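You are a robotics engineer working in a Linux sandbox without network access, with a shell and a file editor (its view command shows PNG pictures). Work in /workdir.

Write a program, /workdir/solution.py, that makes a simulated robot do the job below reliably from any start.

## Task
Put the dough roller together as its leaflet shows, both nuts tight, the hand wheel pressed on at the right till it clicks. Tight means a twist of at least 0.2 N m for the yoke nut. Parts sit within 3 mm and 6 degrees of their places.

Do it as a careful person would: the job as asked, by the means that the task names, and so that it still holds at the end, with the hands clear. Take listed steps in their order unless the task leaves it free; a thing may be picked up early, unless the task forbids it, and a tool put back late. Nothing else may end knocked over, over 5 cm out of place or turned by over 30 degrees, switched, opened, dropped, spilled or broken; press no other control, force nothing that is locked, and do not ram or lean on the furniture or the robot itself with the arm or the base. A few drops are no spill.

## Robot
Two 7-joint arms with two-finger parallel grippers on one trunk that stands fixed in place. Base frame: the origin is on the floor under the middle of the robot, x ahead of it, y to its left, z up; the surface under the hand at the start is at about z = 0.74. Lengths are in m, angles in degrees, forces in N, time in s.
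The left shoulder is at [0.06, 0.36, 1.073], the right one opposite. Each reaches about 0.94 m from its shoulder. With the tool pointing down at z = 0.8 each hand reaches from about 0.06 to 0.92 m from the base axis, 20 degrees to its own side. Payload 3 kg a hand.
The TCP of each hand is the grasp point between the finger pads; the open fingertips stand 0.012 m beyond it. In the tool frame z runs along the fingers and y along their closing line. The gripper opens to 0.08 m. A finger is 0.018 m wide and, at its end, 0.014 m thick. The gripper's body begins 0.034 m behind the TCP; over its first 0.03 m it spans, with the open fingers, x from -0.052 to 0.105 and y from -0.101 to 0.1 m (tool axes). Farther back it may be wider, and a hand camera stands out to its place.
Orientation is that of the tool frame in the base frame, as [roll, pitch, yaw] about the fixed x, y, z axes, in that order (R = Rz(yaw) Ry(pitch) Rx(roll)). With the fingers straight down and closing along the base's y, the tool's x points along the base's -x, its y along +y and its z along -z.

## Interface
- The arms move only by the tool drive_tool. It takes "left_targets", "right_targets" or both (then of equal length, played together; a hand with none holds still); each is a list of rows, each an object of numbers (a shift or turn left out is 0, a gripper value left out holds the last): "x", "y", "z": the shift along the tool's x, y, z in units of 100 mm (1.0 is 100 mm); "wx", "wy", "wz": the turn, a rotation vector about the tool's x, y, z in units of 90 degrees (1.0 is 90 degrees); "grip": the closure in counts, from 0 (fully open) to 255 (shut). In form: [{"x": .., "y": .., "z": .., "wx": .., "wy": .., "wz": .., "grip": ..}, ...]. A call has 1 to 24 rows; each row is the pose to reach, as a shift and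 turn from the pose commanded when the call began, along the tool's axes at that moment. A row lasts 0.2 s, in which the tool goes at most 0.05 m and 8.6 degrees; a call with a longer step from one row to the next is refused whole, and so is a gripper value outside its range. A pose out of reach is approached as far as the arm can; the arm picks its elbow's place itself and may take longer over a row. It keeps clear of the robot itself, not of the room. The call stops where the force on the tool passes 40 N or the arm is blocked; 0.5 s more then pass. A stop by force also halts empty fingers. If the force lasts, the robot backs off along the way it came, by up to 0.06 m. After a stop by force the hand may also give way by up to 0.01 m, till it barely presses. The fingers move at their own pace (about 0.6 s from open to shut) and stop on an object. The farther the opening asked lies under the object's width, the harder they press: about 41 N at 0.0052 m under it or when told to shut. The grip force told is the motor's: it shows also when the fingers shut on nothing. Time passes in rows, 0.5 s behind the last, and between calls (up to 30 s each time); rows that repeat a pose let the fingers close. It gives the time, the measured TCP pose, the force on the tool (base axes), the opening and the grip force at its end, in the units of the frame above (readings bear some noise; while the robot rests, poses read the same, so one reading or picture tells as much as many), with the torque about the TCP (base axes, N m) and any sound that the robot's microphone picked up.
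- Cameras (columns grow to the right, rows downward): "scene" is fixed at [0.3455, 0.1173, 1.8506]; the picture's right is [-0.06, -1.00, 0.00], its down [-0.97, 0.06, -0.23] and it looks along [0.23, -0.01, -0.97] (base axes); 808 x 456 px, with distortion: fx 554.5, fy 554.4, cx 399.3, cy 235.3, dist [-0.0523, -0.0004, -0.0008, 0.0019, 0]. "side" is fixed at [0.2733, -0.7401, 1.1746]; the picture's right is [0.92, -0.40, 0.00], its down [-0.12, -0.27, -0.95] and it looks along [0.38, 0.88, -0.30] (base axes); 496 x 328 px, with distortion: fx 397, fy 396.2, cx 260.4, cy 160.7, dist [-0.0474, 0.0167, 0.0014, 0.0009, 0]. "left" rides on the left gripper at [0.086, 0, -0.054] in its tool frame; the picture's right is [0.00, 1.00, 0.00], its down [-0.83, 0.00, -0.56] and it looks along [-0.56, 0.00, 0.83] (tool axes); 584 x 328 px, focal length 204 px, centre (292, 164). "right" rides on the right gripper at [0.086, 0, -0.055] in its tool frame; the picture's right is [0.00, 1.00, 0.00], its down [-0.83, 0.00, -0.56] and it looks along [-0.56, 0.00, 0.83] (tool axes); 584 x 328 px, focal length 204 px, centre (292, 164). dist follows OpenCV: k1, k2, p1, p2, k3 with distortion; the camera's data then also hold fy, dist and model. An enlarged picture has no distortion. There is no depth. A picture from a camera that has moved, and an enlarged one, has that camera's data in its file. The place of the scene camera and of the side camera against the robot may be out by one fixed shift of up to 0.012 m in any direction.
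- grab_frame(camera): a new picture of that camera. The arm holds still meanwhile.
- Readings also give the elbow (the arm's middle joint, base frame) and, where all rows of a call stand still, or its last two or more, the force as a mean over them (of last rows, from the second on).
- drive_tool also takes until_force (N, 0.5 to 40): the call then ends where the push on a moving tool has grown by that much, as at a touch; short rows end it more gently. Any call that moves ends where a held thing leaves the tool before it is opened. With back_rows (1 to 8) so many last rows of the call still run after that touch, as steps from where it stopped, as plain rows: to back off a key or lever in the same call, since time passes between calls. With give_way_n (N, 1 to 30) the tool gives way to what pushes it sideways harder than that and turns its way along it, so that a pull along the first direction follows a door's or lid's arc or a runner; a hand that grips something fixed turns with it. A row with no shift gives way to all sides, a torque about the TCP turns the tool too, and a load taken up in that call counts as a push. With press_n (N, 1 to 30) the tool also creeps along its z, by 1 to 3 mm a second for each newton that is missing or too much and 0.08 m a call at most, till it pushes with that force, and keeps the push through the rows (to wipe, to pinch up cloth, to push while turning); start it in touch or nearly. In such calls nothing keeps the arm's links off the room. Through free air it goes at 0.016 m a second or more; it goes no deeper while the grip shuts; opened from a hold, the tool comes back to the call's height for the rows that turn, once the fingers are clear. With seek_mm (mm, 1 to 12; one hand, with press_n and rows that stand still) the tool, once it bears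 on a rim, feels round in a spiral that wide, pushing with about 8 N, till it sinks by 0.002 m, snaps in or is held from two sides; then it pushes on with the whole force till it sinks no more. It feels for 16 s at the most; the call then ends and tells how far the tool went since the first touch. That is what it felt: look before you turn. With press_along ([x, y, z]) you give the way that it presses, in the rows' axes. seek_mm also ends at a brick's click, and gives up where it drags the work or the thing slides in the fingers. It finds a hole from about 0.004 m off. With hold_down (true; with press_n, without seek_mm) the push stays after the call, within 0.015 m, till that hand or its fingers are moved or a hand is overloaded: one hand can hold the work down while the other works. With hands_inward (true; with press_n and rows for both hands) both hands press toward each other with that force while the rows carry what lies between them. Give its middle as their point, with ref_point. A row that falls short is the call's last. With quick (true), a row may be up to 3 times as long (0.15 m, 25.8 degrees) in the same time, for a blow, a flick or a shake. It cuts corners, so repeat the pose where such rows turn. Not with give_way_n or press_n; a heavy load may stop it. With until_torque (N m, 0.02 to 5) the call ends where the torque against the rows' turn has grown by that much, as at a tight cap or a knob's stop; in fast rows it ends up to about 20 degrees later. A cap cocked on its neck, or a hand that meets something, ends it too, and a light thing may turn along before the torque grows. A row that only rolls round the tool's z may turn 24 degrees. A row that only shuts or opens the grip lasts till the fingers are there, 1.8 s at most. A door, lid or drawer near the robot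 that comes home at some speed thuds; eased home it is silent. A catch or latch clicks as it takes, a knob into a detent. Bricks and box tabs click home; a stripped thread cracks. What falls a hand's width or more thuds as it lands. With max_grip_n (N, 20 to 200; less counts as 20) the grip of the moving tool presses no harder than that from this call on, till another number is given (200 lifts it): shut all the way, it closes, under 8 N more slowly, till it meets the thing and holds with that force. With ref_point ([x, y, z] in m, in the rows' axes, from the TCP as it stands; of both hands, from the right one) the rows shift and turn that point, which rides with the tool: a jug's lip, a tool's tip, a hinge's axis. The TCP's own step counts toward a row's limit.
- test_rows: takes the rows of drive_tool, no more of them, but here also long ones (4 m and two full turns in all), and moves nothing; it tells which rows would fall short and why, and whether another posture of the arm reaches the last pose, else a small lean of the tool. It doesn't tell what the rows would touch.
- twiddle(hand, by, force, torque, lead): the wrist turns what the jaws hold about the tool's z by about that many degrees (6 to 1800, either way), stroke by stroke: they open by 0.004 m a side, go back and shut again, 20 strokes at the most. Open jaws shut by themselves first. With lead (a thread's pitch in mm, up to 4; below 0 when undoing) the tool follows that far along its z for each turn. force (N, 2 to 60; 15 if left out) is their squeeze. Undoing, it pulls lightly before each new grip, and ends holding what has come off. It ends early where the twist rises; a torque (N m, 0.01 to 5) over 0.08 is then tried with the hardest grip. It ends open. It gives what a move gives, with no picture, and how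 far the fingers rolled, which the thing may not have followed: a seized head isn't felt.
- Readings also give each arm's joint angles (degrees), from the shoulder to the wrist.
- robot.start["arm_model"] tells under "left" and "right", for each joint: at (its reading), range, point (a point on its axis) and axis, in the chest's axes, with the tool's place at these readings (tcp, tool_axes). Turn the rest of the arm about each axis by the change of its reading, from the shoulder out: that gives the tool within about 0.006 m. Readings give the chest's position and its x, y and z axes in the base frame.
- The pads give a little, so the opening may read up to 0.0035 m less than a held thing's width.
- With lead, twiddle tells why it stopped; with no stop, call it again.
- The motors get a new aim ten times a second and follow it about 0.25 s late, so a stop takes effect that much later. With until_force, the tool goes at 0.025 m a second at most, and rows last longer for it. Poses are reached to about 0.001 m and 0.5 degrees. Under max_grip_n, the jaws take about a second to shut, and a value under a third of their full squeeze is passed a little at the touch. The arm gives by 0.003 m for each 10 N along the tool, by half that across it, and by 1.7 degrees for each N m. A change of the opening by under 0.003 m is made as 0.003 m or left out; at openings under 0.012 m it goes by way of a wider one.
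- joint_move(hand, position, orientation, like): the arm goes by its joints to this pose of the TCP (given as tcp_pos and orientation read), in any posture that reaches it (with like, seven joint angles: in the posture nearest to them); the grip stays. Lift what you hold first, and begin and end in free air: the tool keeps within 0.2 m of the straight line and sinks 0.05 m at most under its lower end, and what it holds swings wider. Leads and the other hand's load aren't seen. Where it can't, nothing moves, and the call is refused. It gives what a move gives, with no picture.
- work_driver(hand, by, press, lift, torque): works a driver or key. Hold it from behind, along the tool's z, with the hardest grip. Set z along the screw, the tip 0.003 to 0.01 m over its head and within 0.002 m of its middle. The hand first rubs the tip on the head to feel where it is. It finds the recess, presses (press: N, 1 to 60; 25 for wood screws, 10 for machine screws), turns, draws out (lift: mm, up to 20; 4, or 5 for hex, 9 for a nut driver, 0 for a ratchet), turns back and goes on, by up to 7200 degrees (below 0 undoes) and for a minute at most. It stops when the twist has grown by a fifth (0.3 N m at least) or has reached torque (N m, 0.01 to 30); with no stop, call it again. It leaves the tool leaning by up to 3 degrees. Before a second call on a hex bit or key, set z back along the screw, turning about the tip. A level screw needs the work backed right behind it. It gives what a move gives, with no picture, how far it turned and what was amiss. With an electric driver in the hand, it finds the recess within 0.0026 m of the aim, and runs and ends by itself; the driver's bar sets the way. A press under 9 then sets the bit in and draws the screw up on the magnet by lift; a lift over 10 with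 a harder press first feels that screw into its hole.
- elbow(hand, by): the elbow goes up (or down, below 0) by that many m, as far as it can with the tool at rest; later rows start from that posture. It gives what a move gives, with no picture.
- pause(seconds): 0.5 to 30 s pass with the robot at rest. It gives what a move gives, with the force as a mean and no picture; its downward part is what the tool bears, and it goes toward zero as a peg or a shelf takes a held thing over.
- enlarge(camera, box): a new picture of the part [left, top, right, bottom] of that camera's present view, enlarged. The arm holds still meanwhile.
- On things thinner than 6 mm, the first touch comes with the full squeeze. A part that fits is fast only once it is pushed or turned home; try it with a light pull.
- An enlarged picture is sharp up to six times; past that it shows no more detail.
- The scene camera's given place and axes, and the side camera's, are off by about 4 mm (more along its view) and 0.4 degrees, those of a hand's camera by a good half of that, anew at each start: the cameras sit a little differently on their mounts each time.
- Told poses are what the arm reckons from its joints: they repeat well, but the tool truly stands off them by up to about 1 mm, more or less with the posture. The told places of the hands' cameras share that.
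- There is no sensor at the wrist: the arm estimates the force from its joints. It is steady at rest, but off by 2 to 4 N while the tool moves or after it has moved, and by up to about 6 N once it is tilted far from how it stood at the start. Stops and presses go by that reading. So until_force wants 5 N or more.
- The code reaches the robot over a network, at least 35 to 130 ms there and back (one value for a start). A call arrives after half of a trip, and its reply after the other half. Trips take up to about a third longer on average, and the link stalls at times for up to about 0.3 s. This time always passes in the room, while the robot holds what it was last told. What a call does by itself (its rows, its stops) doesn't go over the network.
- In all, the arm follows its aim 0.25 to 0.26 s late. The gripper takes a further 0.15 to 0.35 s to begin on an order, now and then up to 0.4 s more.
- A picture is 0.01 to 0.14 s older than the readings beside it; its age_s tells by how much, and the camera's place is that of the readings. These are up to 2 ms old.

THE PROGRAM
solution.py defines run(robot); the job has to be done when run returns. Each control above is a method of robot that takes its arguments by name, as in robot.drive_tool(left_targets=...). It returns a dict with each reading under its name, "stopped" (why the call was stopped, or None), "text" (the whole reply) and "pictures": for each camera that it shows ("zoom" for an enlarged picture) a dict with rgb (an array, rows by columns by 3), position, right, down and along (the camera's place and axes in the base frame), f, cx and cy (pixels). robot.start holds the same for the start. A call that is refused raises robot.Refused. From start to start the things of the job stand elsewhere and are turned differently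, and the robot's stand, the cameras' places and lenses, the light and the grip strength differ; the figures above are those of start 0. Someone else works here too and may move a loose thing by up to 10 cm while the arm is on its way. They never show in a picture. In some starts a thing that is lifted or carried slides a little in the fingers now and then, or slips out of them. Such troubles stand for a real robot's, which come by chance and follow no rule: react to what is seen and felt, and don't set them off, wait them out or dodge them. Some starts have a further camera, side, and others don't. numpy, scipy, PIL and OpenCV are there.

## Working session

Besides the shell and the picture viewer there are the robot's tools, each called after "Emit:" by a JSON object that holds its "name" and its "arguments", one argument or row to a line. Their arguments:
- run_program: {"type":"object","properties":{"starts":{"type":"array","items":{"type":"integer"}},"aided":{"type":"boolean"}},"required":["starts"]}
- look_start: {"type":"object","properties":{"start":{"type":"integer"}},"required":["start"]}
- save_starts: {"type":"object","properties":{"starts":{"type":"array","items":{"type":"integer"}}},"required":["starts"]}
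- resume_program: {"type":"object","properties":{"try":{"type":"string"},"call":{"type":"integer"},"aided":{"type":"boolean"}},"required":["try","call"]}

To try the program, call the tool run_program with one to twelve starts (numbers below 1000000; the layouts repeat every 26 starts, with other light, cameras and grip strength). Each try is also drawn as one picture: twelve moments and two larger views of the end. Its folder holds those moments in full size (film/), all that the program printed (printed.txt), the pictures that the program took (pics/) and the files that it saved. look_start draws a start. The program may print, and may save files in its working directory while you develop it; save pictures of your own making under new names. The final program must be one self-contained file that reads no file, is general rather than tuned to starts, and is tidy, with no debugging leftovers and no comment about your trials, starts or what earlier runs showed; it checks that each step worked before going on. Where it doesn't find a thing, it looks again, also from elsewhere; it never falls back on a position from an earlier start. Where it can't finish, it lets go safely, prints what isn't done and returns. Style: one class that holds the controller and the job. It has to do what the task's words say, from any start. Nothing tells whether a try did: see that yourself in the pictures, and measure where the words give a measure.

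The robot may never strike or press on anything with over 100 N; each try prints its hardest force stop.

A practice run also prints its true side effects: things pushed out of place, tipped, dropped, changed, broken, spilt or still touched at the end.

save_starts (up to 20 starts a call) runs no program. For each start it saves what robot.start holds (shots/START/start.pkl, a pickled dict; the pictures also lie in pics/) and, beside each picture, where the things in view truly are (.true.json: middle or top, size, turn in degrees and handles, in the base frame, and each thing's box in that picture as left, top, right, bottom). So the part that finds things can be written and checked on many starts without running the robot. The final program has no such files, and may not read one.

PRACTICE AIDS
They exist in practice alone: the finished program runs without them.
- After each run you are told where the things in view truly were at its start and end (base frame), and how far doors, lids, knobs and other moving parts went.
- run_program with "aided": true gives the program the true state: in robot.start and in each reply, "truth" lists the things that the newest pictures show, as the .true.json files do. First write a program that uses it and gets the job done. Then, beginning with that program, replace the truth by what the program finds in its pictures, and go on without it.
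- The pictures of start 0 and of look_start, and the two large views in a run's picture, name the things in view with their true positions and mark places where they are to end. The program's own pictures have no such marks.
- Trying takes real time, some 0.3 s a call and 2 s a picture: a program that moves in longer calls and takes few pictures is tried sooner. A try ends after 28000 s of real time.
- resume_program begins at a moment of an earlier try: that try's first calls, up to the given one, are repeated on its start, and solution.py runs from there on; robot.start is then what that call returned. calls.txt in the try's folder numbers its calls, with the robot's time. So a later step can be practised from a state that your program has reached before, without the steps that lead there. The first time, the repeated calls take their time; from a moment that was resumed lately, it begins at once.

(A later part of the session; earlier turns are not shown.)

```bash
cd /workdir; cat src/e_space.py src/b_shapes.py
```

```text
# ----------------------------------------------------------------------------------- free space

MAP_SIZE = 1400
# Margins that may be kept round things, and what it costs to keep no more than each.
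MARGINS = (1, 2, 4, 7)
CROWDING = np.array([3.0, 1.0, 0.3, 0.0])
# Balls that enclose the wrist's joint and the forearm: how far to the right and how far back.
BALL_RADIUS, BALL_GRID = 58, 5
BALLS = np.array([(-15, 0), (20, 0), (55, 0), (90, 0), (80, 70), (45, 140), (0, 210)])


def widened(heights, radius):
    return cv2.dilate(heights, cv2.getStructuringElement(cv2.MORPH_ELLIPSE, (2 * radius + 1,) * 2))


def height_map(middle, level, bodies):
    """Heights on a 1 mm grid, once for each margin that is kept round things.

    `domes` tells, on a coarser grid, how low the middle of one of the wrist's balls may come.
    """
    origin = np.round(middle[:2]) - MAP_SIZE / 2
    heights = np.full((MAP_SIZE, MAP_SIZE), level, np.float32)
    for box in sorted((box for body in bodies for box in solids(*body)), key=lambda box: box[:, 2].max()):
        paint(heights, box[:, :2] - origin, box[:, 2].max())
    maps = [widened(heights, margin) for margin in MARGINS]
    coarse = maps[1][2::BALL_GRID, 2::BALL_GRID]
    domes = np.max([widened(coarse, ring) + np.sqrt(BALL_RADIUS ** 2 - (BALL_GRID * (ring - 0.5)) ** 2)
                    for ring in range(1, 13)], axis=0)
    return Record(origin=origin, heights=np.reshape(maps, (len(maps), -1)), domes=domes, targets={})


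def clearances(ground, points):
    """For each margin and each point, how far the point is above what stands under it."""
    columns, rows = (np.clip(points[:, k] + (0.5 - ground.origin[k]), 0, MAP_SIZE - 1).astype(int) for k in (0, 1))
    return points[:, 2] - ground.heights.take(rows * MAP_SIZE + columns, axis=1)


def headroom(ground, points):
    """The least clearance of the points, for each margin."""
    return clearances(ground, points).min(1)


def crowding(ground, points, spare=0.0):
    """The cost of having points there, and by how much of `spare` they are best raised."""
    lifts = excess(1.1, headroom(ground, points))
    costs = np.where(lifts <= spare, CROWDING + lifts / 8, np.inf)
    return costs.min(), lifts[costs.argmin()]


def skin(boxes, spacing):
    """Points all over the faces of boxes."""
    points = []
    for low, high in boxes:
        ticks = [np.linspace(a, b, int(np.ceil((b - a) / spacing)) + 1) for a, b in zip(low, high)]
        grid = np.stack(np.meshgrid(*ticks), -1).reshape(-1, 3)
        points.append(grid[((grid == low) | (grid == high)).any(1)])
    return np.vstack(points)


PALM_SKIN = skin(PALM.boxes + np.array([[-1.0], [1.0]]), 6.5)
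FINGER_SKIN = skin(finger_shape(0).boxes[:4], 3.5)
HAND_CORNERS = np.vstack([corners(box) for box in (*PALM.boxes, *finger_shape(20).boxes)])


def hand_points(*widths):
    """Points all over the hand in the tool frame, with the fingers at each of these openings."""
    fingers = np.vstack([FINGER_SKIN - Y * width / 2 for width in widths])
    return np.vstack([PALM_SKIN, fingers, fingers * (1, -1, 1)])


def lowest(tools):
    """The height of the hand's lowest corner at tool poses."""
    return (tools[..., 2, :3] @ HAND_CORNERS.T).min(-1) + tools[..., 2, 3]


def backed_off(tool, distance):
    """The tool raised as steeply as it can be with something between its fingers."""
    return pose(unit(Z - tool[:3, 1] * tool[2, 1]) * distance) @ tool


def hand_way(tool, width, room):
    """Points that the hand sweeps as it comes to a pose, opened by `room`, and closes."""
    points = hand_points(width, width + room)
    distances = (0, 25) if abs(tool[2, 1]) > 0.03 else (0,)
    return np.vstack([apply(backed_off(tool, distance), points) for distance in distances])


def varied(moves):
    """Pass over moves that are much like an earlier one."""
    passed = []
    for move in islice(moves, 400):
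        tool = move.goal @ move.grasp
        if not any(other.arm is move.arm and gap(other.grasp, move.grasp)[1] < 14
                   and np.less(gap(other.goal @ other.grasp, tool), (50, 25)).all() for other in passed):
            passed.append(move)
            yield move


def thinned(poses, count):
    """At most so many of the poses, evenly spread."""
    return [poses[index] for index in np.unique(np.linspace(0, len(poses) - 1, count).round().astype(int))]


def ranked(costs, surcharge, limit=4000):
    """Yield (total, index, details) by rising total; surcharges are worked out only as needed."""
    queue = []
    for index in np.argsort(costs)[:limit]:
        while queue and queue[0][0] <= costs[index]:
            yield heappop(queue)
        extra, details = surcharge(index)
        if np.isfinite(extra):
            heappush(queue, (costs[index] + extra, index, details))
    yield from sorted(queue)


# ----------------------------------------------------------------------------------------- arms

def tool_of(reading, name):
    return pose(np.array(reading[name + "_tcp_pos"]) * 1000,
                Rotation.from_euler("xyz", reading[name + "_orientation"], degrees=True).as_matrix())


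def camera_of(start, name):
    """A camera's lens and its pose on what it is mounted on; `trim` corrects that pose."""
    data = start["pictures"][name]
    carrier = SAME if name == "scene" else tool_of(start, name)
    return Record(name=name, mount=inv(carrier) @ view_of(data), trim=SAME, f=data["f"],
                  centre=np.array([data["cx"], data["cy"]]), barrel=data.get("dist", [0])[0],
                  size=np.array(data["rgb"].shape[1::-1]))


def arm_of(start, name):
    """An arm's camera, its links and joints, its resting places, and what it holds by which grasp."""
    model = start["arm_model"][name]
    points = np.array(model["point"]) * 1000
    side = 1 if name == "left" else -1
    hand = np.array(model["tcp"]) * 1000 - points[5]
    drop = hand @ model["tool_axes"][2]
    shoulder = points[0] + np.array(start["chest position"]) * 1000
    perches = [pose(shoulder + Z * 100) @ turn(Z, -side * angle) @ shift(275) @ DOWN for angle in range(-12, 73, 12)]
    kink = np.tan(np.arccos(abs(unit(points[5] - points[3]) @ model["axis"][4])))
    return Record(**vars(camera_of(start, name)), shoulder=shoulder, perches=perches, home=perches[0],
                  upper=norm(points[3] - points[0]), fore=norm(points[5] - points[3]),
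                  kink=kink, drop=drop, crank=np.sqrt(hand @ hand - drop ** 2),
                  joints=list(zip(points, model["axis"], model["at"])),
                  twists=np.sort(side * np.array(model["range"][6])),
                  aim=tool_of(start, name), holds=None, grasp=None, width=0.0)


def hand_motion(arm, angles):
    """How the hand moves from where the arm's model has it when the joints go to these angles."""
    result = SAME
    for (point, axis, told), angle in zip(arm.joints, angles):
        result = result @ pose(point) @ turn(axis, angle - told) @ pose(-point)
    return result


def elbow_up(arm, angles):
    """The joint angles that leave the hand where it is with the elbow on top."""
    back = inv(hand_motion(arm, angles))
    return least_squares(lambda trial: np.r_[step_of(back @ hand_motion(arm, trial)), trial[2]], angles).x


def shade(arm, tool, eye, points):
    """The share of the points that an arm with its tool upright hides from the eye."""
    wrist = tool[:3, 3] + Z * 260
    limbs = np.array([wrist - Z * 200, wrist - Z * 100, wrist, (wrist + arm.shoulder + Z * 330) / 2])
    return (norm(np.cross(limbs[:, None] - eye, unit(points - eye)), axis=2) < 115).any(0).mean()


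def posture(arm, tools):
    """How the arm stands at tool poses with its elbow up, and where the balls of its wrist are."""
    along = tools[..., :3, 2]
    hub = tools[..., :3, 3] - arm.drop * along - arm.shoulder
    roll_axis = unit(hub + Z * 200)
    for _ in range(5):
        outward = unit(roll_axis - along * dot(roll_axis, along)[..., None])
        wrist = hub - arm.crank * outward
        stretch = np.sqrt(dot(wrist, wrist))[..., None]
        way = wrist / stretch
        near = (arm.upper ** 2 - arm.fore ** 2 + stretch ** 2) / (2 * stretch)
        elbow = near * way + np.sqrt(excess(arm.upper ** 2, near ** 2)) * unit(Z - way * way[..., 2:])
        forearm, hinge = unit(wrist - elbow), unit(np.cross(Z, wrist))
        roll_axis = unit(forearm + arm.kink * np.cross(hinge, forearm))
    across = np.cross(outward, along)
    twist = np.degrees(np.arctan2(dot(outward, tools[..., :3, 1]), -dot(outward, tools[..., :3, 0])))
    middle = arm.twists.mean()
    balls = (wrist + arm.shoulder)[..., None, :] + BALLS @ np.stack([-across, -forearm], -2)
    return Record(stretch=stretch[..., 0], bend=np.degrees(np.arctan2(dot(roll_axis, outward), dot(roll_axis, along))),
                  roll=np.degrees(np.arccos(dot(across, hinge))), twist=middle + wrap(-twist - middle), balls=balls)


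def wrist_room(ground, balls):
    """How far wrist and forearm are above what stands under them."""
    cells = (np.clip(balls[..., :2] - ground.origin, 0, MAP_SIZE - 1) / BALL_GRID).astype(int)
    return (balls[..., 2] - ground.domes[cells[..., 1], cells[..., 0]]).min(-1)


def strain(arm, tools, ground):
    """How awkward tool poses are for an arm while the other is at home; infinite where it cannot take them."""
    stance = posture(arm, tools)
    stretch, room = stance.stretch, wrist_room(ground, stance.balls)
    spare = np.minimum(stance.twist - arm.twists[0], arm.twists[1] - stance.twist)
    reach, other = stance.balls[..., 0, :2] - arm.shoulder[:2], arm.home[:2, 3] * (1, -1) - arm.shoulder[:2]
    offset = other - reach * np.minimum(reach @ other / dot(reach, reach), 1)[..., None]
    apart = np.sqrt(dot(offset, offset))
    cost = (excess(stretch, 660) ** 2 / 800 + excess(270, stretch) / 20 + excess(45, spare) / 15
            + excess(23, stance.bend) / 7 + excess(stance.roll, 70) / 25 + excess(20, room) / 6
            + excess(330, apart) / 20 + (1 + tools[..., 2, 2]) * 4)
    reached = ((stretch > 220) & (stretch < arm.upper + arm.fore - 9) & (spare > 8) & (stance.bend > 7)
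               & (stance.roll < 130) & (apart > 200) & (room > 2) & (tools[..., 2, 2] < -0.4))
    return np.where(reached, cost, np.inf)


def yaw_and_lean(tool):
    """Split the tool's attitude into a turn about the vertical and a lean in the turned axes."""
    lean = unit(np.cross(-Z, tool[:3, 2])) * np.degrees(np.arccos(np.clip(-tool[2, 2], -1, 1)))
    yaw = heading(-(turn(lean, -1.0) @ tool)[:2, 0])
    return yaw, turn(Z, -yaw)[:3, :3] @ lean


def sweep(arm, start, goal):
    """Poses from over the start to over the goal, round the shoulder and the wrist's stop."""
    (yaw0, lean0), (yaw1, lean1) = yaw_and_lean(start), yaw_and_lean(goal)
    swing = wrap(heading(goal[:3, 3] - arm.shoulder) - heading(start[:3, 3] - arm.shoulder))
    expected = swing + posture(arm, goal).twist - posture(arm, start).twist
    yaw1 = yaw0 + expected + wrap(yaw1 - yaw0 - expected)
    first, last = start[:3, 3], goal[:3, 3]
    radii = [norm((end - arm.shoulder)[:2]) for end in (first, last)]
    count = int(max(norm(last - first) / 30, abs(yaw1 - yaw0) / 7.5, norm(lean1 - lean0) / 6)) + 1
    poses = []
    for share in np.linspace(0, 1, count + 1):
        place = first + share * (last - first)
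        out = (place - arm.shoulder)[:2]
        place[:2] += out * excess(min(340, np.interp(share, (0, 1), radii)) / norm(out), 1)
        attitude = turn(Z, yaw0 + share * (yaw1 - yaw0)) @ turn(lean0 + share * (lean1 - lean0), 1.0) @ DOWN
        poses.append(pose(place, attitude[:3, :3]))
    return poses


def route(arm, start, goal, ground, points, height=20):
    """A way to the goal on which the points (tool frame) stay this high over everything."""
    poses = sweep(arm, start, goal)
    rooms = np.minimum([headroom(ground, apply(tool, points))[-1] for tool in poses],
                       wrist_room(ground, posture(arm, np.array(poses)).balls))
    lifts = maximum_filter1d(excess(height, rooms), 3)
    lifts = np.minimum(np.maximum.accumulate(lifts), np.maximum.accumulate(lifts[::-1])[::-1])
    return [*(shift(z=lift) @ tool for lift, tool in zip(lifts, poses)), goal]


def in_steps(start, poses, stride, swivel=8.0):
    """Fill in poses so that no step is longer than a row may be."""
    steps = []
    for goal in poses:
        move = step_of(inv(start) @ goal)
        count = int(np.ceil(max(norm(move[:3]) / stride, norm(move[3:]) / swivel) - 1e-3))
        steps += [start @ motion(move * (k + 1) / count) for k in range(count)]
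        start = goal
    return steps


def rows_for(start, poses):
    """Rows for the robot's controls; turns carry on past half a revolution."""
    rows, last = [], np.zeros(3)
    for goal in poses:
        step = step_of(inv(start) @ goal)
        last = min((step[3:] + unit(step[3:]) * more for more in (0, -360, 360)), key=lambda way: norm(way - last))
        rows.append(dict(zip(("x", "y", "z", "wx", "wy", "wz"), map(float, (*step[:3] / 100, *last / 90)))))
    return rows


# --------------------------------------------------------------------------------------- shapes
# A shape has edges (rows of point and direction), boxes (two corners) and rods (start, axis,
# radius, length). Boxes and rods hide edges and stand in the hand's way.

def line(start, end, spacing=1.5):
    """A straight edge."""
    start, end = np.array(start, float), np.array(end, float)
    length = norm(end - start)
    count = max(2, round(length / spacing))
    along = 0.7 + (length - 1.4) * (np.arange(count) + 0.5) / count
    direction = (end - start) / length
    return np.c_[start + along[:, None] * direction, np.tile(direction, (count, 1))]


def arc(centre, axis, radius, first=0, last=360, spacing=1.5):
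    """A round edge about the axis with this number."""
    count = max(6, round(np.radians(last - first) * radius / spacing))
    angle = np.radians(first + (np.arange(count) + 0.5) / count * (last - first))[:, None]
    u, v = AXES[(axis + 1) % 3], AXES[(axis + 2) % 3]
    return np.c_[centre + radius * (np.cos(angle) * u + np.sin(angle) * v),
                 np.cos(angle) * v - np.sin(angle) * u]


def corners(box):
    return np.array(list(product(*zip(*box))), float)


def outline(box, spacing=1.5):
    points = corners(box)
    return np.vstack([line(points[i], points[i | bit], spacing)
                      for i in range(8) for bit in (1, 2, 4) if not i & bit])


def shape(edges=(), boxes=(), rods=(), outlined=None):
    """The first `outlined` rods (all if None) also show their silhouettes."""
    boxes = np.sort(np.array(boxes, float).reshape(-1, 2, 3), axis=1)
    rods = [(np.array(start, float), *rest) for start, *rest in rods]
    ends = [corners(box) for box in boxes]
    for start, axis, radius, length in rods:
        across = radius * (1 - AXES[axis])
        ends.append(np.array([start - across, start + across + length * AXES[axis]]))
    ends = np.vstack(ends)
    bounds = np.array([ends.min(0), ends.max(0)])
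    return Record(edges=np.vstack([np.empty((0, 6)), *edges]), boxes=boxes, rods=rods,
                  outlined=rods[:outlined], bounds=bounds, radius=norm(ends, axis=1).max())


SIGNS = list(product((-1, 1), repeat=2))
# The kit's dimensions; _Z is a height over the frame's underside, _H a part's own height.
SLOT_X, SLOT_Z = 75.0, 44.7
PIN_Y, PILLAR_Z, PIN_Z, STUD_Z = 19.2, 110.6, 122.0, 132.0
POST_X, POST_Y, POST_Z, POST_PIN_Z = 52.0, 48.0, 77.7, 89.0
BEARING_H, SPACER_H, YOKE_H, NUT_H, CHUTE_H = 22.0, 36.6, 12.0, 14.0, 14.0
STUB_START, STUB_END, HUB_X, RIM_X = 90.0, 108.0, -11.8, 7.5
BOARD_SIZE = np.array([760.0, 340.0, 12.0])
BASE_CORNER = np.array([94.6, 74.4, 14.0])


def frame_shape():
    """Origin under the base; the studs are at the back (+y) and the wheel goes to the right (+x)."""
    boxes = [[(*-BASE_CORNER[:2], 1.5), BASE_CORNER]]
    edges, rods = [outline(boxes[0], 4)], []
    for i, j in SIGNS:
        pillar = [(i * 69, j * 12.5, 14), (i * 81, j * 26, PILLAR_Z)]
        post = [(i * 46.2, j * 32.2, 14), (i * 57.7, j * 63.7, POST_Z)]
        boxes += [pillar, post, [(i * 69, 0, 14), (i * 81, j * 12.5, SLOT_Z)]]
        upright = outline(pillar, 2.5)
        edges += [upright[(abs(upright[:, 1]) > 13) | (upright[:, 2] > SLOT_Z)], outline(post, 2.5),
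                  line((i * (SLOT_X + 6 * j), -12.5, SLOT_Z), (i * (SLOT_X + 6 * j), 12.5, SLOT_Z))]
        for foot, top in (((i * SLOT_X, j * PIN_Y, PILLAR_Z), STUD_Z if j > 0 else PIN_Z),
                          ((i * POST_X, j * POST_Y, POST_Z), POST_PIN_Z)):
            rods.append((foot, 2, 3.0, top - foot[2] - 1))
            edges.append(arc((*foot[:2], top), 2, 2.0))
    return shape(edges, boxes, rods)


def block_shape(height, grooved):
    """An H-shaped block that slides between two pillars, with grooves in the given end faces."""
    top, groove = height / 2, 6.2
    floor = -top + groove * (-1 in grooved)
    boxes, edges = [[(-6.9, -11.7, floor), (6.9, 11.7, top - groove)]], []
    for i, j in SIGNS:
        boxes += [[(i * 6.9, j * groove, -top), (i * 11.85, j * 16.9, top)],
                  [(0, j * groove, -top), (i * 6.9, j * 11.7, top)],
                  [(i * 6.9, 0, floor), (i * 11.85, j * groove, top - groove)]]
        path = [(0, 11.7), (6.9, 11.7), (6.9, 16.9), (11.85, 16.9)]
        edges += [line((i * x, j * y, -top), (i * x, j * y, top)) for x, y in path[1:]]
        for end in (-1, 1):
            rim = path + ([(11.85, groove), (0, groove)] if end in grooved else [(11.85, 0)])
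            points = [(i * x, j * y, end * top) for x, y in rim]
            edges += [line(a, b) for a, b in zip(points, points[1:])]
    for i, end in product((-1, 1), grooved):
        edges.append(arc((i * 11.85, 0, end * (top + 0.3)), 0, groove + 0.1, 95 + 90 * end, 265 + 90 * end))
    return shape(edges, boxes)


def roller_shape(stub):
    """Axis along x; the drive roller's stub for the wheel is at +x."""
    rods = [((-61, 0, 0), 0, 18.0, 122), ((-89.5, 0, 0), 0, 6.0, 28.5), ((61, 0, 0), 0, 6.0, 28.5)]
    edges = [arc((i * x, 0, 0), 0, radius) for i in (-1, 1) for x, radius in ((60.7, 18), (62, 16.7), (89.7, 5.7))]
    if stub:
        rods.append(((89.5, 0, 0), 0, 4.9, STUB_END - STUB_START))
        edges.append(arc((STUB_END - 0.5, 0, 0), 0, 4.7))
    return shape(edges, rods=rods)


def yoke_shape():
    box = [(-9.7, -30, -YOKE_H / 2), (9.7, 30, YOKE_H / 2)]
    holes = [arc((0, j * PIN_Y, k * YOKE_H / 2), 2, 3.65, spacing=0.8) for j, k in SIGNS]
    return shape([outline(box), *holes], [box])


def nut_shape():
    edges = [arc((0, 0, k * z), 2, radius, spacing=spacing) for k in (-1, 1)
             for z, radius, spacing in ((7, 13.25, 1.2), (7, 4.1, 0.8), (6, 14.0, 2.0))]
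    return shape(edges, rods=[((0, 0, -6), 2, 14.0, 12), ((0, 0, -7), 2, 13.2, NUT_H)], outlined=1)


def chute_shape():
    """A thin plate between two blocks with holes."""
    low, plate = -CHUTE_H / 2, 2.8 - CHUTE_H / 2
    boxes, edges = [[(-45.1, -27.9, low), (45.1, 27.9, plate)]], []
    for i in (-1, 1):
        boxes.append([(i * 45.1, -27.9, low), (i * 59, 27.9, -low)])
        edges += [outline(boxes[-1], 2), line((i * 45.1, -27.9, plate), (i * 45.1, 27.9, plate), 2),
                  line((-45.1, i * 27.9, plate), (45.1, i * 27.9, plate), 2),
                  *(arc((i * POST_X, 0, z), 2, 3.7, spacing=1.0) for z in (low, -low))]
    return shape(edges, boxes)


def wheel_shape():
    """Axis along x, the handle on the +x side at +y. A ring of short rods stands for the rim."""
    rods = [((HUB_X, 0, 0), 0, 12.0, RIM_X - HUB_X), ((13, 35, 0), 0, 5.5, 15), ((RIM_X, 35, 0), 0, 4.0, 23.5)]
    rods += [((-RIM_X, 36 * np.cos(a), 36 * np.sin(a)), 0, 3.6, 15) for a in np.radians(range(0, 360, 9))]
    edges = [arc((x, 0, 0), 0, radius) for x in (HUB_X, RIM_X) for radius in (12.0, 5.45)]
    edges += [arc((i * x, 0, 0), 0, radius, spacing=2.5)
              for i in (-1, 1) for x, radius in ((5.5, 40.0), (7.55, 38.0), (7.55, 32.0))]
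    return shape([*edges, arc((31, 35, 0), 0, 4.0)], rods=rods, outlined=2)


def handle_shape():
    """Rings just inside the wheel's handle, with the hub and the rim that may hide them."""
    rings = [arc((x, 35, 0), 0, 4.3 if 13 < x < 28 else 3.1, spacing=3) for x in range(12, 31, 3)]
    return shape(rings, rods=[rod for rod in wheel_shape().rods if rod[0][0] < 0], outlined=0)


def board_shape():
    """Origin in the middle of the top; +y is the back. Chocks and a cradle hold rollers and wheel."""
    top = [(*-BOARD_SIZE[:2] / 2, -BOARD_SIZE[2]), (*BOARD_SIZE[:2] / 2, 0)]
    chocks = [[(-275 + i * 44, y + j * 13, 0), (-275 + i * 57, y + j * 22, 8)] for y in (50, 120) for i, j in SIGNS]
    cradle = [[(336 + i * 8, 64, 0), (336 + i * 16, 138, 23)] for i in (-1, 1)]
    cradle += [[(320, 101 + j * 27, 0), (352, 101 + j * 37, 23)] for j in (-1, 1)]
    edges = outline(top, 10)
    return shape([edges[edges[:, 2] == 0]], [top, *chocks, *cradle])


def leaflet_shape(margin=0.0):
    """A leaning sheet with a printed grid, the origin in the middle of its foot; steps fill it out."""
    lines = [((-210, up), (210, up)) for up in (0, 93, 176, 260, 297)] + [((x, 0), (x, 297)) for x in (-210, -101, 210)]
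    lines += [((0, 93), (0, 260)), ((101, 93), (101, 260)), ((50, 8), (50, 93))]
    sheet = shift(0, 6, 5) @ turn(X, 60)
    steps = [[(-210 - margin, 9.3 * k - 3, 0), (210 + margin, 200 + margin, 16.1 * k + 4)] for k in range(17)]
    return shape([line(*apply(sheet, np.c_[ends, (0, 0)]), 4) for ends in lines], steps)


def finger_shape(width):
    """Both fingers in the tool frame, at the given opening."""
    slices = ((9, 0, 14, -7, 12), (10, 8, 19, -13, -6), (10.5, 12, 23.5, -19, -13), (10.5, 12, 26.5, -34, -19))
    return shape(boxes=[[(-x, j * (width / 2 + near), low), (x, j * (width / 2 + far), high)]
                        for j in (-1, 1) for x, near, far, low, high in slices])


def pad_shape(width):
    """The edges of the black finger pads that face the hand's camera."""
    paths = [((8.75, 9.5, -5.5), (8.75, 9.5, 7)), ((-8, 7.8, -6.5), (8, 7.8, -6.5)), ((8.75, 1, 9.3), (8.75, 9, 9.3)),
             ((8.75, 1, -5.7), (8.75, 9, -5.7)), ((-8.75, 1, -5.7), (-8.75, 8, -5.7))]
    return shape([line(*(path + Y * width / 2) * (1, j, 1), 0.4) for path in paths for j in (-1, 1)], HOUSING.boxes)


# The gripper's body, the block on its back, its camera with the bracket, and the wrist.
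PALM = shape(boxes=[[(-21, -101, -60), (21, 101, -35)], [(-29, -101, -150), (29, 101, -60)],
                    [(-51, -22, -86), (-27, 22, -45)], [(-38, -22, -50), (-21, 22, -41)],
                    [(76, -13, -84), (101, 13, -49)], [(101, -13, -84), (111, 13, -57)],
                    [(28, -6, -104), (80, 6, -68)], [(-46, -46, -210), (46, 46, -105)]])
HOUSING = shape(boxes=PALM.boxes[:2])


def solids(body, where):
    """The corners of boxes that together fill a body."""
    boxes = list(body.boxes)
    for start, axis, radius, length in body.rods:
        for angle in np.radians((15, 35, 55, 75)):
            half = radius * 1.06 * (np.cos(angle) * AXES[axis - 1] + np.sin(angle) * AXES[axis - 2])
            boxes.append([start - half, start + half + length * AXES[axis]])
    return apply(where, np.array(boxes)[:, list(product((0, 1), repeat=3)), (0, 1, 2)])


def hidden(body, points, eye):
    """Which points the body hides from the eye, all in the body's own frame."""
    rays = eye - points + 1e-9
    low = (body.boxes[:, 0, None] + 0.15 - points) / rays
    high = (body.boxes[:, 1, None] - 0.15 - points) / rays
    enter, leave = np.minimum(low, high).max(2), np.maximum(low, high).min(2)
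    result = ((enter < leave) & (leave > 0) & (enter < 1)).any(0)
    for start, axis, radius, length in body.rods:
        offset, across = points - start, 1 - AXES[axis]
        a, b = rays ** 2 @ across, (offset * rays) @ across
        spread = b * b - a * (offset ** 2 @ across - (radius - 0.15) ** 2)
        root = np.sqrt(np.maximum(spread, 0))
        ends = (np.array([[0.15], [length - 0.15]]) - offset[:, axis]) / rays[:, axis]
        enter, leave = np.maximum((-b - root) / a, ends.min(0)), np.minimum((root - b) / a, ends.max(0))
        result |= (enter < leave) & (leave > 0) & (enter < 1)
    return result


def touches(body, points, margin):
    """Whether any of the points, in the body's own frame, lies in it or this close to it."""
    points = points[((points > body.bounds[0] - margin) & (points < body.bounds[1] + margin)).all(1)]
    hits = [((points > low - margin) & (points < high + margin)).all(1) for low, high in body.boxes]
    for start, axis, radius, length in body.rods:
        offset = points - start
        hits.append((offset ** 2 @ (1 - AXES[axis]) < (radius + margin) ** 2)
                    & (abs(offset[:, axis] - length / 2) < length / 2 + margin))
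    return np.any(hits)


def seen_edges(body, eye):
    """The edges and silhouettes that show from the eye, in the body's own frame."""
    edges = [body.edges]
    for start, axis, radius, length in body.outlined:
        toward = (eye - start) * (1 - AXES[axis])
        distance = max(norm(toward), radius)
        toward, ratio = toward / distance, radius / distance
        aside = np.cross(AXES[axis], toward) * np.sqrt(1 - ratio ** 2)
        for side in (-1, 1):
            foot = start + radius * (ratio * toward + side * aside)
            edges.append(line(foot, foot + length * AXES[axis], 1.5 + length / 100))
    edges = np.vstack(edges)
    return edges[~hidden(body, edges[:, :3], eye)]
```

```bash
cd /workdir; cat src/f1_robot.py; cat t43.py off.py
```

```text
# -------------------------------------------------------------------------------------- the job

TABLE_Z = 740
HOVER = 70  # how far over a grasp the hand stops to look
RELEASE = 5  # how much wider the fingers open to let go
SEATED = 2.2  # how far from its seat a part may be seen to sit
THREAD_START, PITCH = 6.0, 1.0  # how far over its seat a nut takes the thread, and how far it sinks in a turn
STROKE = 192  # the longest stroke round a nut
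SNUG, TIGHT = 0.25, 0.35  # N m that end a stroke: once the nut should be down, and before
# Sideways offsets with which a part is offered to its guides, one after another.
OFFSETS = np.array([(0, 0), (0, 0)] + [(radius * np.cos(angle), radius * np.sin(angle))
                                       for radius, first in ((0.8, 0), (1.4, 45), (1.9, 0))
                                       for angle in np.radians(first + np.array((0, 180, 90, 270)))])


class DoughRollerJob:
    """Drives the robot, keeps track of where everything is, and works through the leaflet."""

    def __init__(self, robot):
        self.robot = robot
        self.reading = robot.start
        self.arms = [arm_of(robot.start, name) for name in ("left", "right")]
        self.scene = camera_of(robot.start, "scene")
        # Till they are found, board, frame and leaflet are taken to be where the scene camera points.
        overview = picture_of(robot.start["pictures"]["scene"])
        self.board = self.frame = pose(on_level(overview, self.scene.centre, TABLE_Z + BOARD_SIZE[2]))
        self.leaflet = LEAFLET_ZONE, self.board
        self.field = np.vstack([arc((0, 0, 0), 2, radius, spacing=40)[:, :3] for radius in (60, 150, 250)])
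        self.parts = []
        self.mirages = []  # places where a part was looked for in vain from close by
        self.setbacks = []  # tool poses at which an arm has failed
        self.sounds = ""

    # -- readings and motion

    def call(self, control, **arguments):
        """Use one of the robot's controls, and keep its readings and what was heard."""
        reply = getattr(self.robot, control)(**arguments)
        if "left_tcp_pos" in reply:
            self.reading = reply
        self.sounds += str(reply.get("heard", ""))
        return reply

    def tool(self, arm):
        return tool_of(self.reading, arm.name)

    def width(self, arm):
        return self.reading[arm.name + "_width"] * 1000

    def joints(self, arm):
        return np.array(self.reading[arm.name + "_joint angles"])

    def force(self, arm):
        return np.array(self.reading[arm.name + "_wrist_force"])

    def held_pose(self, arm):
        return self.tool(arm) @ inv(arm.grasp)

    def drive(self, arm, poses, stride=45, settle=True, **options):
        """Move the tool through poses; False if it was stopped.

        Rows count from the commanded pose, which is tracked here. The joints stick a little, so
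        small misses correct that reckoning only in part, and not at all while the tool pushes.
        """
        steps = in_steps(arm.aim, poses, stride)
        while steps:
            batch, steps = steps[:24], steps[24:]
            reply = self.call("drive_tool", **{arm.name + "_targets": rows_for(arm.aim, batch)}, **options)
            if reply["stopped"]:
                arm.aim = self.tool(arm)
                return False
            miss = step_of(inv(batch[-1]) @ self.tool(arm)) * settle
            arm.aim = batch[-1] @ motion(miss * np.clip(max(norm(miss[:3]), 2 * norm(miss[3:])) - 0.8, 0.25, 1))
            steps = in_steps(arm.aim, steps, 49, 8.5)
        return True

    def fly(self, arm, way):
        """Follow a route piece by piece; the elbow wanders sideways and is put back on top each time."""
        steps = in_steps(arm.aim, way, 45)
        for first in range(0, len(steps), 8):
            piece = steps[first:first + 8]
            if not self.drive(arm, piece):
                return False
            if abs(self.joints(arm)[2]) > 12 and gap(self.tool(arm), piece[-1])[0] < 8:
                self.change_posture(arm, piece[-1], elbow_up(arm, self.joints(arm)))
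        return True

    def change_posture(self, arm, tool, angles):
        """Go by the joints to a pose, in the posture nearest to these angles, if the robot can."""
        attitude = Rotation.from_matrix(tool[:3, :3]).as_euler("xyz", degrees=True)
        with suppress(self.robot.Refused):
            reply = self.call("joint_move", hand=arm.name, position=(tool[:3, 3] / 1000).tolist(),
                              orientation=attitude.tolist(), like=list(map(float, angles)))
            arm.aim = self.tool(arm) if reply["stopped"] else tool

    def flipped(self, arm):
        """Whether the wrist has tipped over backward, where it soon gets stuck."""
        roll, bend = self.joints(arm)[4:6]
        return bend < 0 or abs(roll) > 145

    def unwind(self, arm):
        """Put the flipped wrist of an empty hand right, high above the table."""
        if self.flipped(arm) and not arm.holds:
            self.drive(arm, [shift(z=excess(arm.shoulder[2], arm.aim[2, 3])) @ arm.aim])
            self.change_posture(arm, arm.home, [angle for _, _, angle in arm.joints])

    def feel(self, arm, goal, stride=4, force=9):
        """Move straight to a pose, but only till the tool touches something; give the mm left.

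        A touch too light to end the move holds the tool up, but the commanded pose goes all the way.
        """
        way = unit((goal - arm.aim)[:3, 3])
        if self.drive(arm, [goal], stride, until_force=force):
            arm.aim = pose(way * (way @ (goal - arm.aim)[:3, 3])) @ arm.aim
        return gap(self.tool(arm), goal)[0]

    def grip(self, arm, opening):
        counts = int(np.clip(round(255 * (1 - opening / 80)), 0, 255))
        self.call("drive_tool", **{arm.name + "_targets": [{"grip": counts}]})

    def in_reach(self, arm, poses):
        """Ask the robot whether the arm gets to all these poses in turn."""
        rows = rows_for(arm.aim, thinned(poses, 24))
        return "fall short" not in self.call("test_rows", **{arm.name + "_targets": rows})["text"]

    def loose(self):
        return [item for item in self.parts if item.seat is None and all(item is not arm.holds for arm in self.arms)]

    def fitted(self):
        """The parts on the frame, as shapes with poses in the frame's axes."""
        return [(item.kind.shape, item.seat) for item in self.parts if item.seat is not None]

    def bodies(self, *without):
        """The frame and the parts that are not held, as shapes with poses."""
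        without = [*without, *(arm.holds for arm in self.arms)]
        return [(FRAME.shape, self.frame)] + [
            (item.kind.shape, item.where if item.seat is None else self.frame @ item.seat)
            for item in self.parts if all(item is not other for other in without)]

    def sight_blocks(self, *without):
        """What may hide a part from a camera."""
        return [(CHOCKS, self.board), *self.bodies(*without)]

    def ground(self, *without):
        """The height map of the table with all that stands on it."""
        fixed = [(BOARD.shape, self.board), self.leaflet]
        return height_map(self.board[:3, 3], self.board[2, 3] - BOARD_SIZE[2], fixed + self.bodies(*without))

    def carried(self, arm):
        """Points on the hand and on what it holds, in the tool frame."""
        points = hand_points(self.width(arm))
        if arm.holds:
            points = np.vstack([points, apply(inv(arm.grasp), skin([arm.holds.kind.shape.bounds], 6.5))])
        return points

    def go(self, arm, goal):
        """Take the tool over everything toward a pose, as far as it gets."""
        if gap(self.tool(arm), goal)[0] > 30:
            self.unwind(arm)
            self.fly(arm, route(arm, self.tool(arm), goal, self.ground(), self.carried(arm)))

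    def make_way(self, arm):
        """Get one arm ready to move, and send the other home."""
        for other in self.arms:
            if other is not arm:
                self.go(other, other.home)
        self.unwind(arm)

    def travel(self, arm, goal, opening=None):
        """Take the tool over everything to a pose in free air; False if it cannot get there."""
        self.make_way(arm)
        points = np.vstack([self.carried(arm), hand_points(self.width(arm) if opening is None else opening)])
        way = route(arm, self.tool(arm), goal, self.ground(), points)
        if not self.in_reach(arm, way):
            return False
        if opening is not None and self.drive(arm, way[:1]):
            self.grip(arm, opening)
        return self.fly(arm, way) and gap(self.tool(arm), goal)[0] < 8

    # -- pictures

    def picture(self, camera, point=None, radius=None):
        """A picture from the scene camera or from a hand's, enlarged round a point if one is given."""
        carrier = SAME if camera is self.scene else self.tool(camera)
        pixel = half = camera.size / 2
        if point is not None:
            local = apply(inv(carrier @ camera.mount @ camera.trim), point)
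            slant = local[:2] / max(local[2], 1)
            half = np.clip(camera.f * radius / max(local[2], 1), camera.size / 12, half)
            pixel = camera.centre + camera.f * slant * (1 + camera.barrel * slant @ slant)
            pixel = np.clip(pixel, half, camera.size - half)
        box = [int(value) for value in np.round([*(pixel - half), *(pixel + half)])]
        data = self.call("enlarge", camera=camera.name, box=box)["pictures"]["zoom"]
        fingers = [] if camera is self.scene else [(finger_shape(self.width(camera)), carrier), (HOUSING, carrier)]
        return picture_of(data, camera.trim, fingers)

    def clear_view(self):
        """Perch the hands where they hide least of the board from the scene camera."""
        points = apply(self.board, self.field)
        for arm in sorted(self.arms, key=lambda arm: -gap(self.tool(arm), arm.home)[0]):
            hiding = [shade(arm, tool, self.scene.mount[:3, 3], points) for tool in arm.perches]
            self.go(arm, arm.perches[np.argmin(hiding + 0.004 * np.arange(len(hiding)))])

    def viewpoints(self, point, distance):
        """Bring one hand's camera after another to bear on a point, each time from a new side."""
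        attitudes = np.array([turn(Z, yaw) @ turn(Y, lean) @ DOWN
                              for yaw, lean in product(range(0, 360, 15), (-12, 0, 14))])
        cameras = attitudes @ self.arms[0].mount
        tools = np.array([pose(point - camera[:3, 2] * distance - camera[:3, 3]) for camera in cameras]) @ attitudes
        ground, points = self.ground(), hand_points(80)
        blocked = [0 if headroom(ground, apply(tool, points))[-1] > 25 else np.inf for tool in tools]
        costs = np.array([strain(arm, tools, ground) + blocked + (np.inf if arm.holds else 0) for arm in self.arms])
        while np.isfinite(costs.min()):
            side, index = np.unravel_index(costs.argmin(), costs.shape)
            likeness = np.exp(-(norm(cameras[:, :3, 2] - cameras[index, :3, 2], axis=1) / 0.5) ** 2)
            costs = np.where(likeness > 0.85, np.inf, costs + 8 * likeness + (np.arange(2) != side)[:, None] * 4)
            if self.travel(self.arms[side], tools[index]):
                yield self.arms[side]

    def outlooks(self, point, distance=300):
        """Cameras that see a point: first the scene camera, then the hands' from some sides."""
        self.clear_view()
        return chain([self.scene], islice(self.viewpoints(point, distance), 3))

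from t2 import *
def staged(s,upto,frame=None):
    job=plan_job(s)
    if frame is not None: job.frame=frame
    for what in STEPS[:upto]:
        for p,seat in zip([p for p in job.parts if p.kind is what],what.seats): p.seat=seat
    return job
if __name__=='__main__':
    job=staged(3,5,shift(657,-207,752)@turn(Z,134))
    nuts=[p for p in job.parts if p.kind is NUT]; nuts[0].seat=NUT.seats[0]; n=nuts[1]; n.where=shift(557,-144,759)
    print(apply(inv(job.frame),n.where[:3,3]))
    t=time.time(); print(short(job.plan([n])),time.time()-t)
    g=job.ground(n)
    for G in (NUT.grasps,rough_grasps(NUT,n.where)):
        c,o=job.pick_costs(G,n.where,g); print(len(G.tools),np.isfinite(c).sum(1),c.min(1))
        for side in (0,1):
            for i in np.argsort(c[side])[:3]: print(side,c[side,i],brief(n.where@G.tools[i]),G.widths[i],o[i])
import glob,pickle,time,json,sys,os
for _f in sorted(glob.glob('/workdir/src/[a-e]*_*.py')): exec(compile(open(_f).read(),_f,'exec'))
exec(compile(''.join(open(f).read() for f in sorted(glob.glob('/workdir/src/f*.py'))),'job','exec'))
os.makedirs('/workdir/tmp',exist_ok=True); _cwd=os.getcwd(); os.chdir('/workdir/tmp')
exec(open('/workdir/devlog.py').read()); os.chdir(_cwd); QUIET[0]=1
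sys.path.insert(0,'/workdir')
from mont import mont
KN={'roller frame':FRAME,'bronze bearing':BEARING,'drive roller':DRIVE,'blue spacer':SPACER,'pressure roller':PRESSURE,'roller yoke':YOKE,'yoke nut':NUT,'dough chute':CHUTE,'hand wheel':WHEEL}
K={k.name:k for k in [FRAME,*STEPS,LEAFLET]}
def job_for(s,state=None):
    job=DoughRollerJob(Record(start=pickle.load(open(f'/workdir/shots/{s}/start.pkl','rb'))))
    job.in_reach=lambda *a:True
    if state: load(job,state)
    return job
def folder(run): return glob.glob('/workdir/runs/%s'%run if 'start' in run else '/workdir/runs/%s_*'%run)[0]
def job_at(run,call):
    job=DoughRollerJob(Record(start=pickle.load(open(folder(run)+'/start.pkl','rb')))); job.in_reach=lambda *a:True; job.make_way=lambda a:None
    load(job,folder(run)+'/state%04d.pkl'%call); return job
def pic(run,n):
    p=pickle.load(open(folder(run)+'/p%04d.pkl'%n,'rb')); rgb=cv2.imdecode(p['png'],1); h=p['hand']
    return Record(rgb=rgb,view=p['view'],f=p['f'],centre=p['centre'],fingers=[] if h is None else [(finger_shape(h[0]),h[1]),(HOUSING,h[1])],slopes=slopes(rgb),n=n)
def fitrec(run,n):
    d=pickle.load(open(folder(run)+'/fit%03d.pkl'%n,'rb'))
    return Record(pics=[pic(run,k) for k in d['pics']],what=K[d['what']],guesses=d['guesses'],slack=d['slack'],others=[(CHOCKS if n=='chocks' else K[n].shape,T) for n,T in d['others'] if n],where=d['where'])
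short=_short
```

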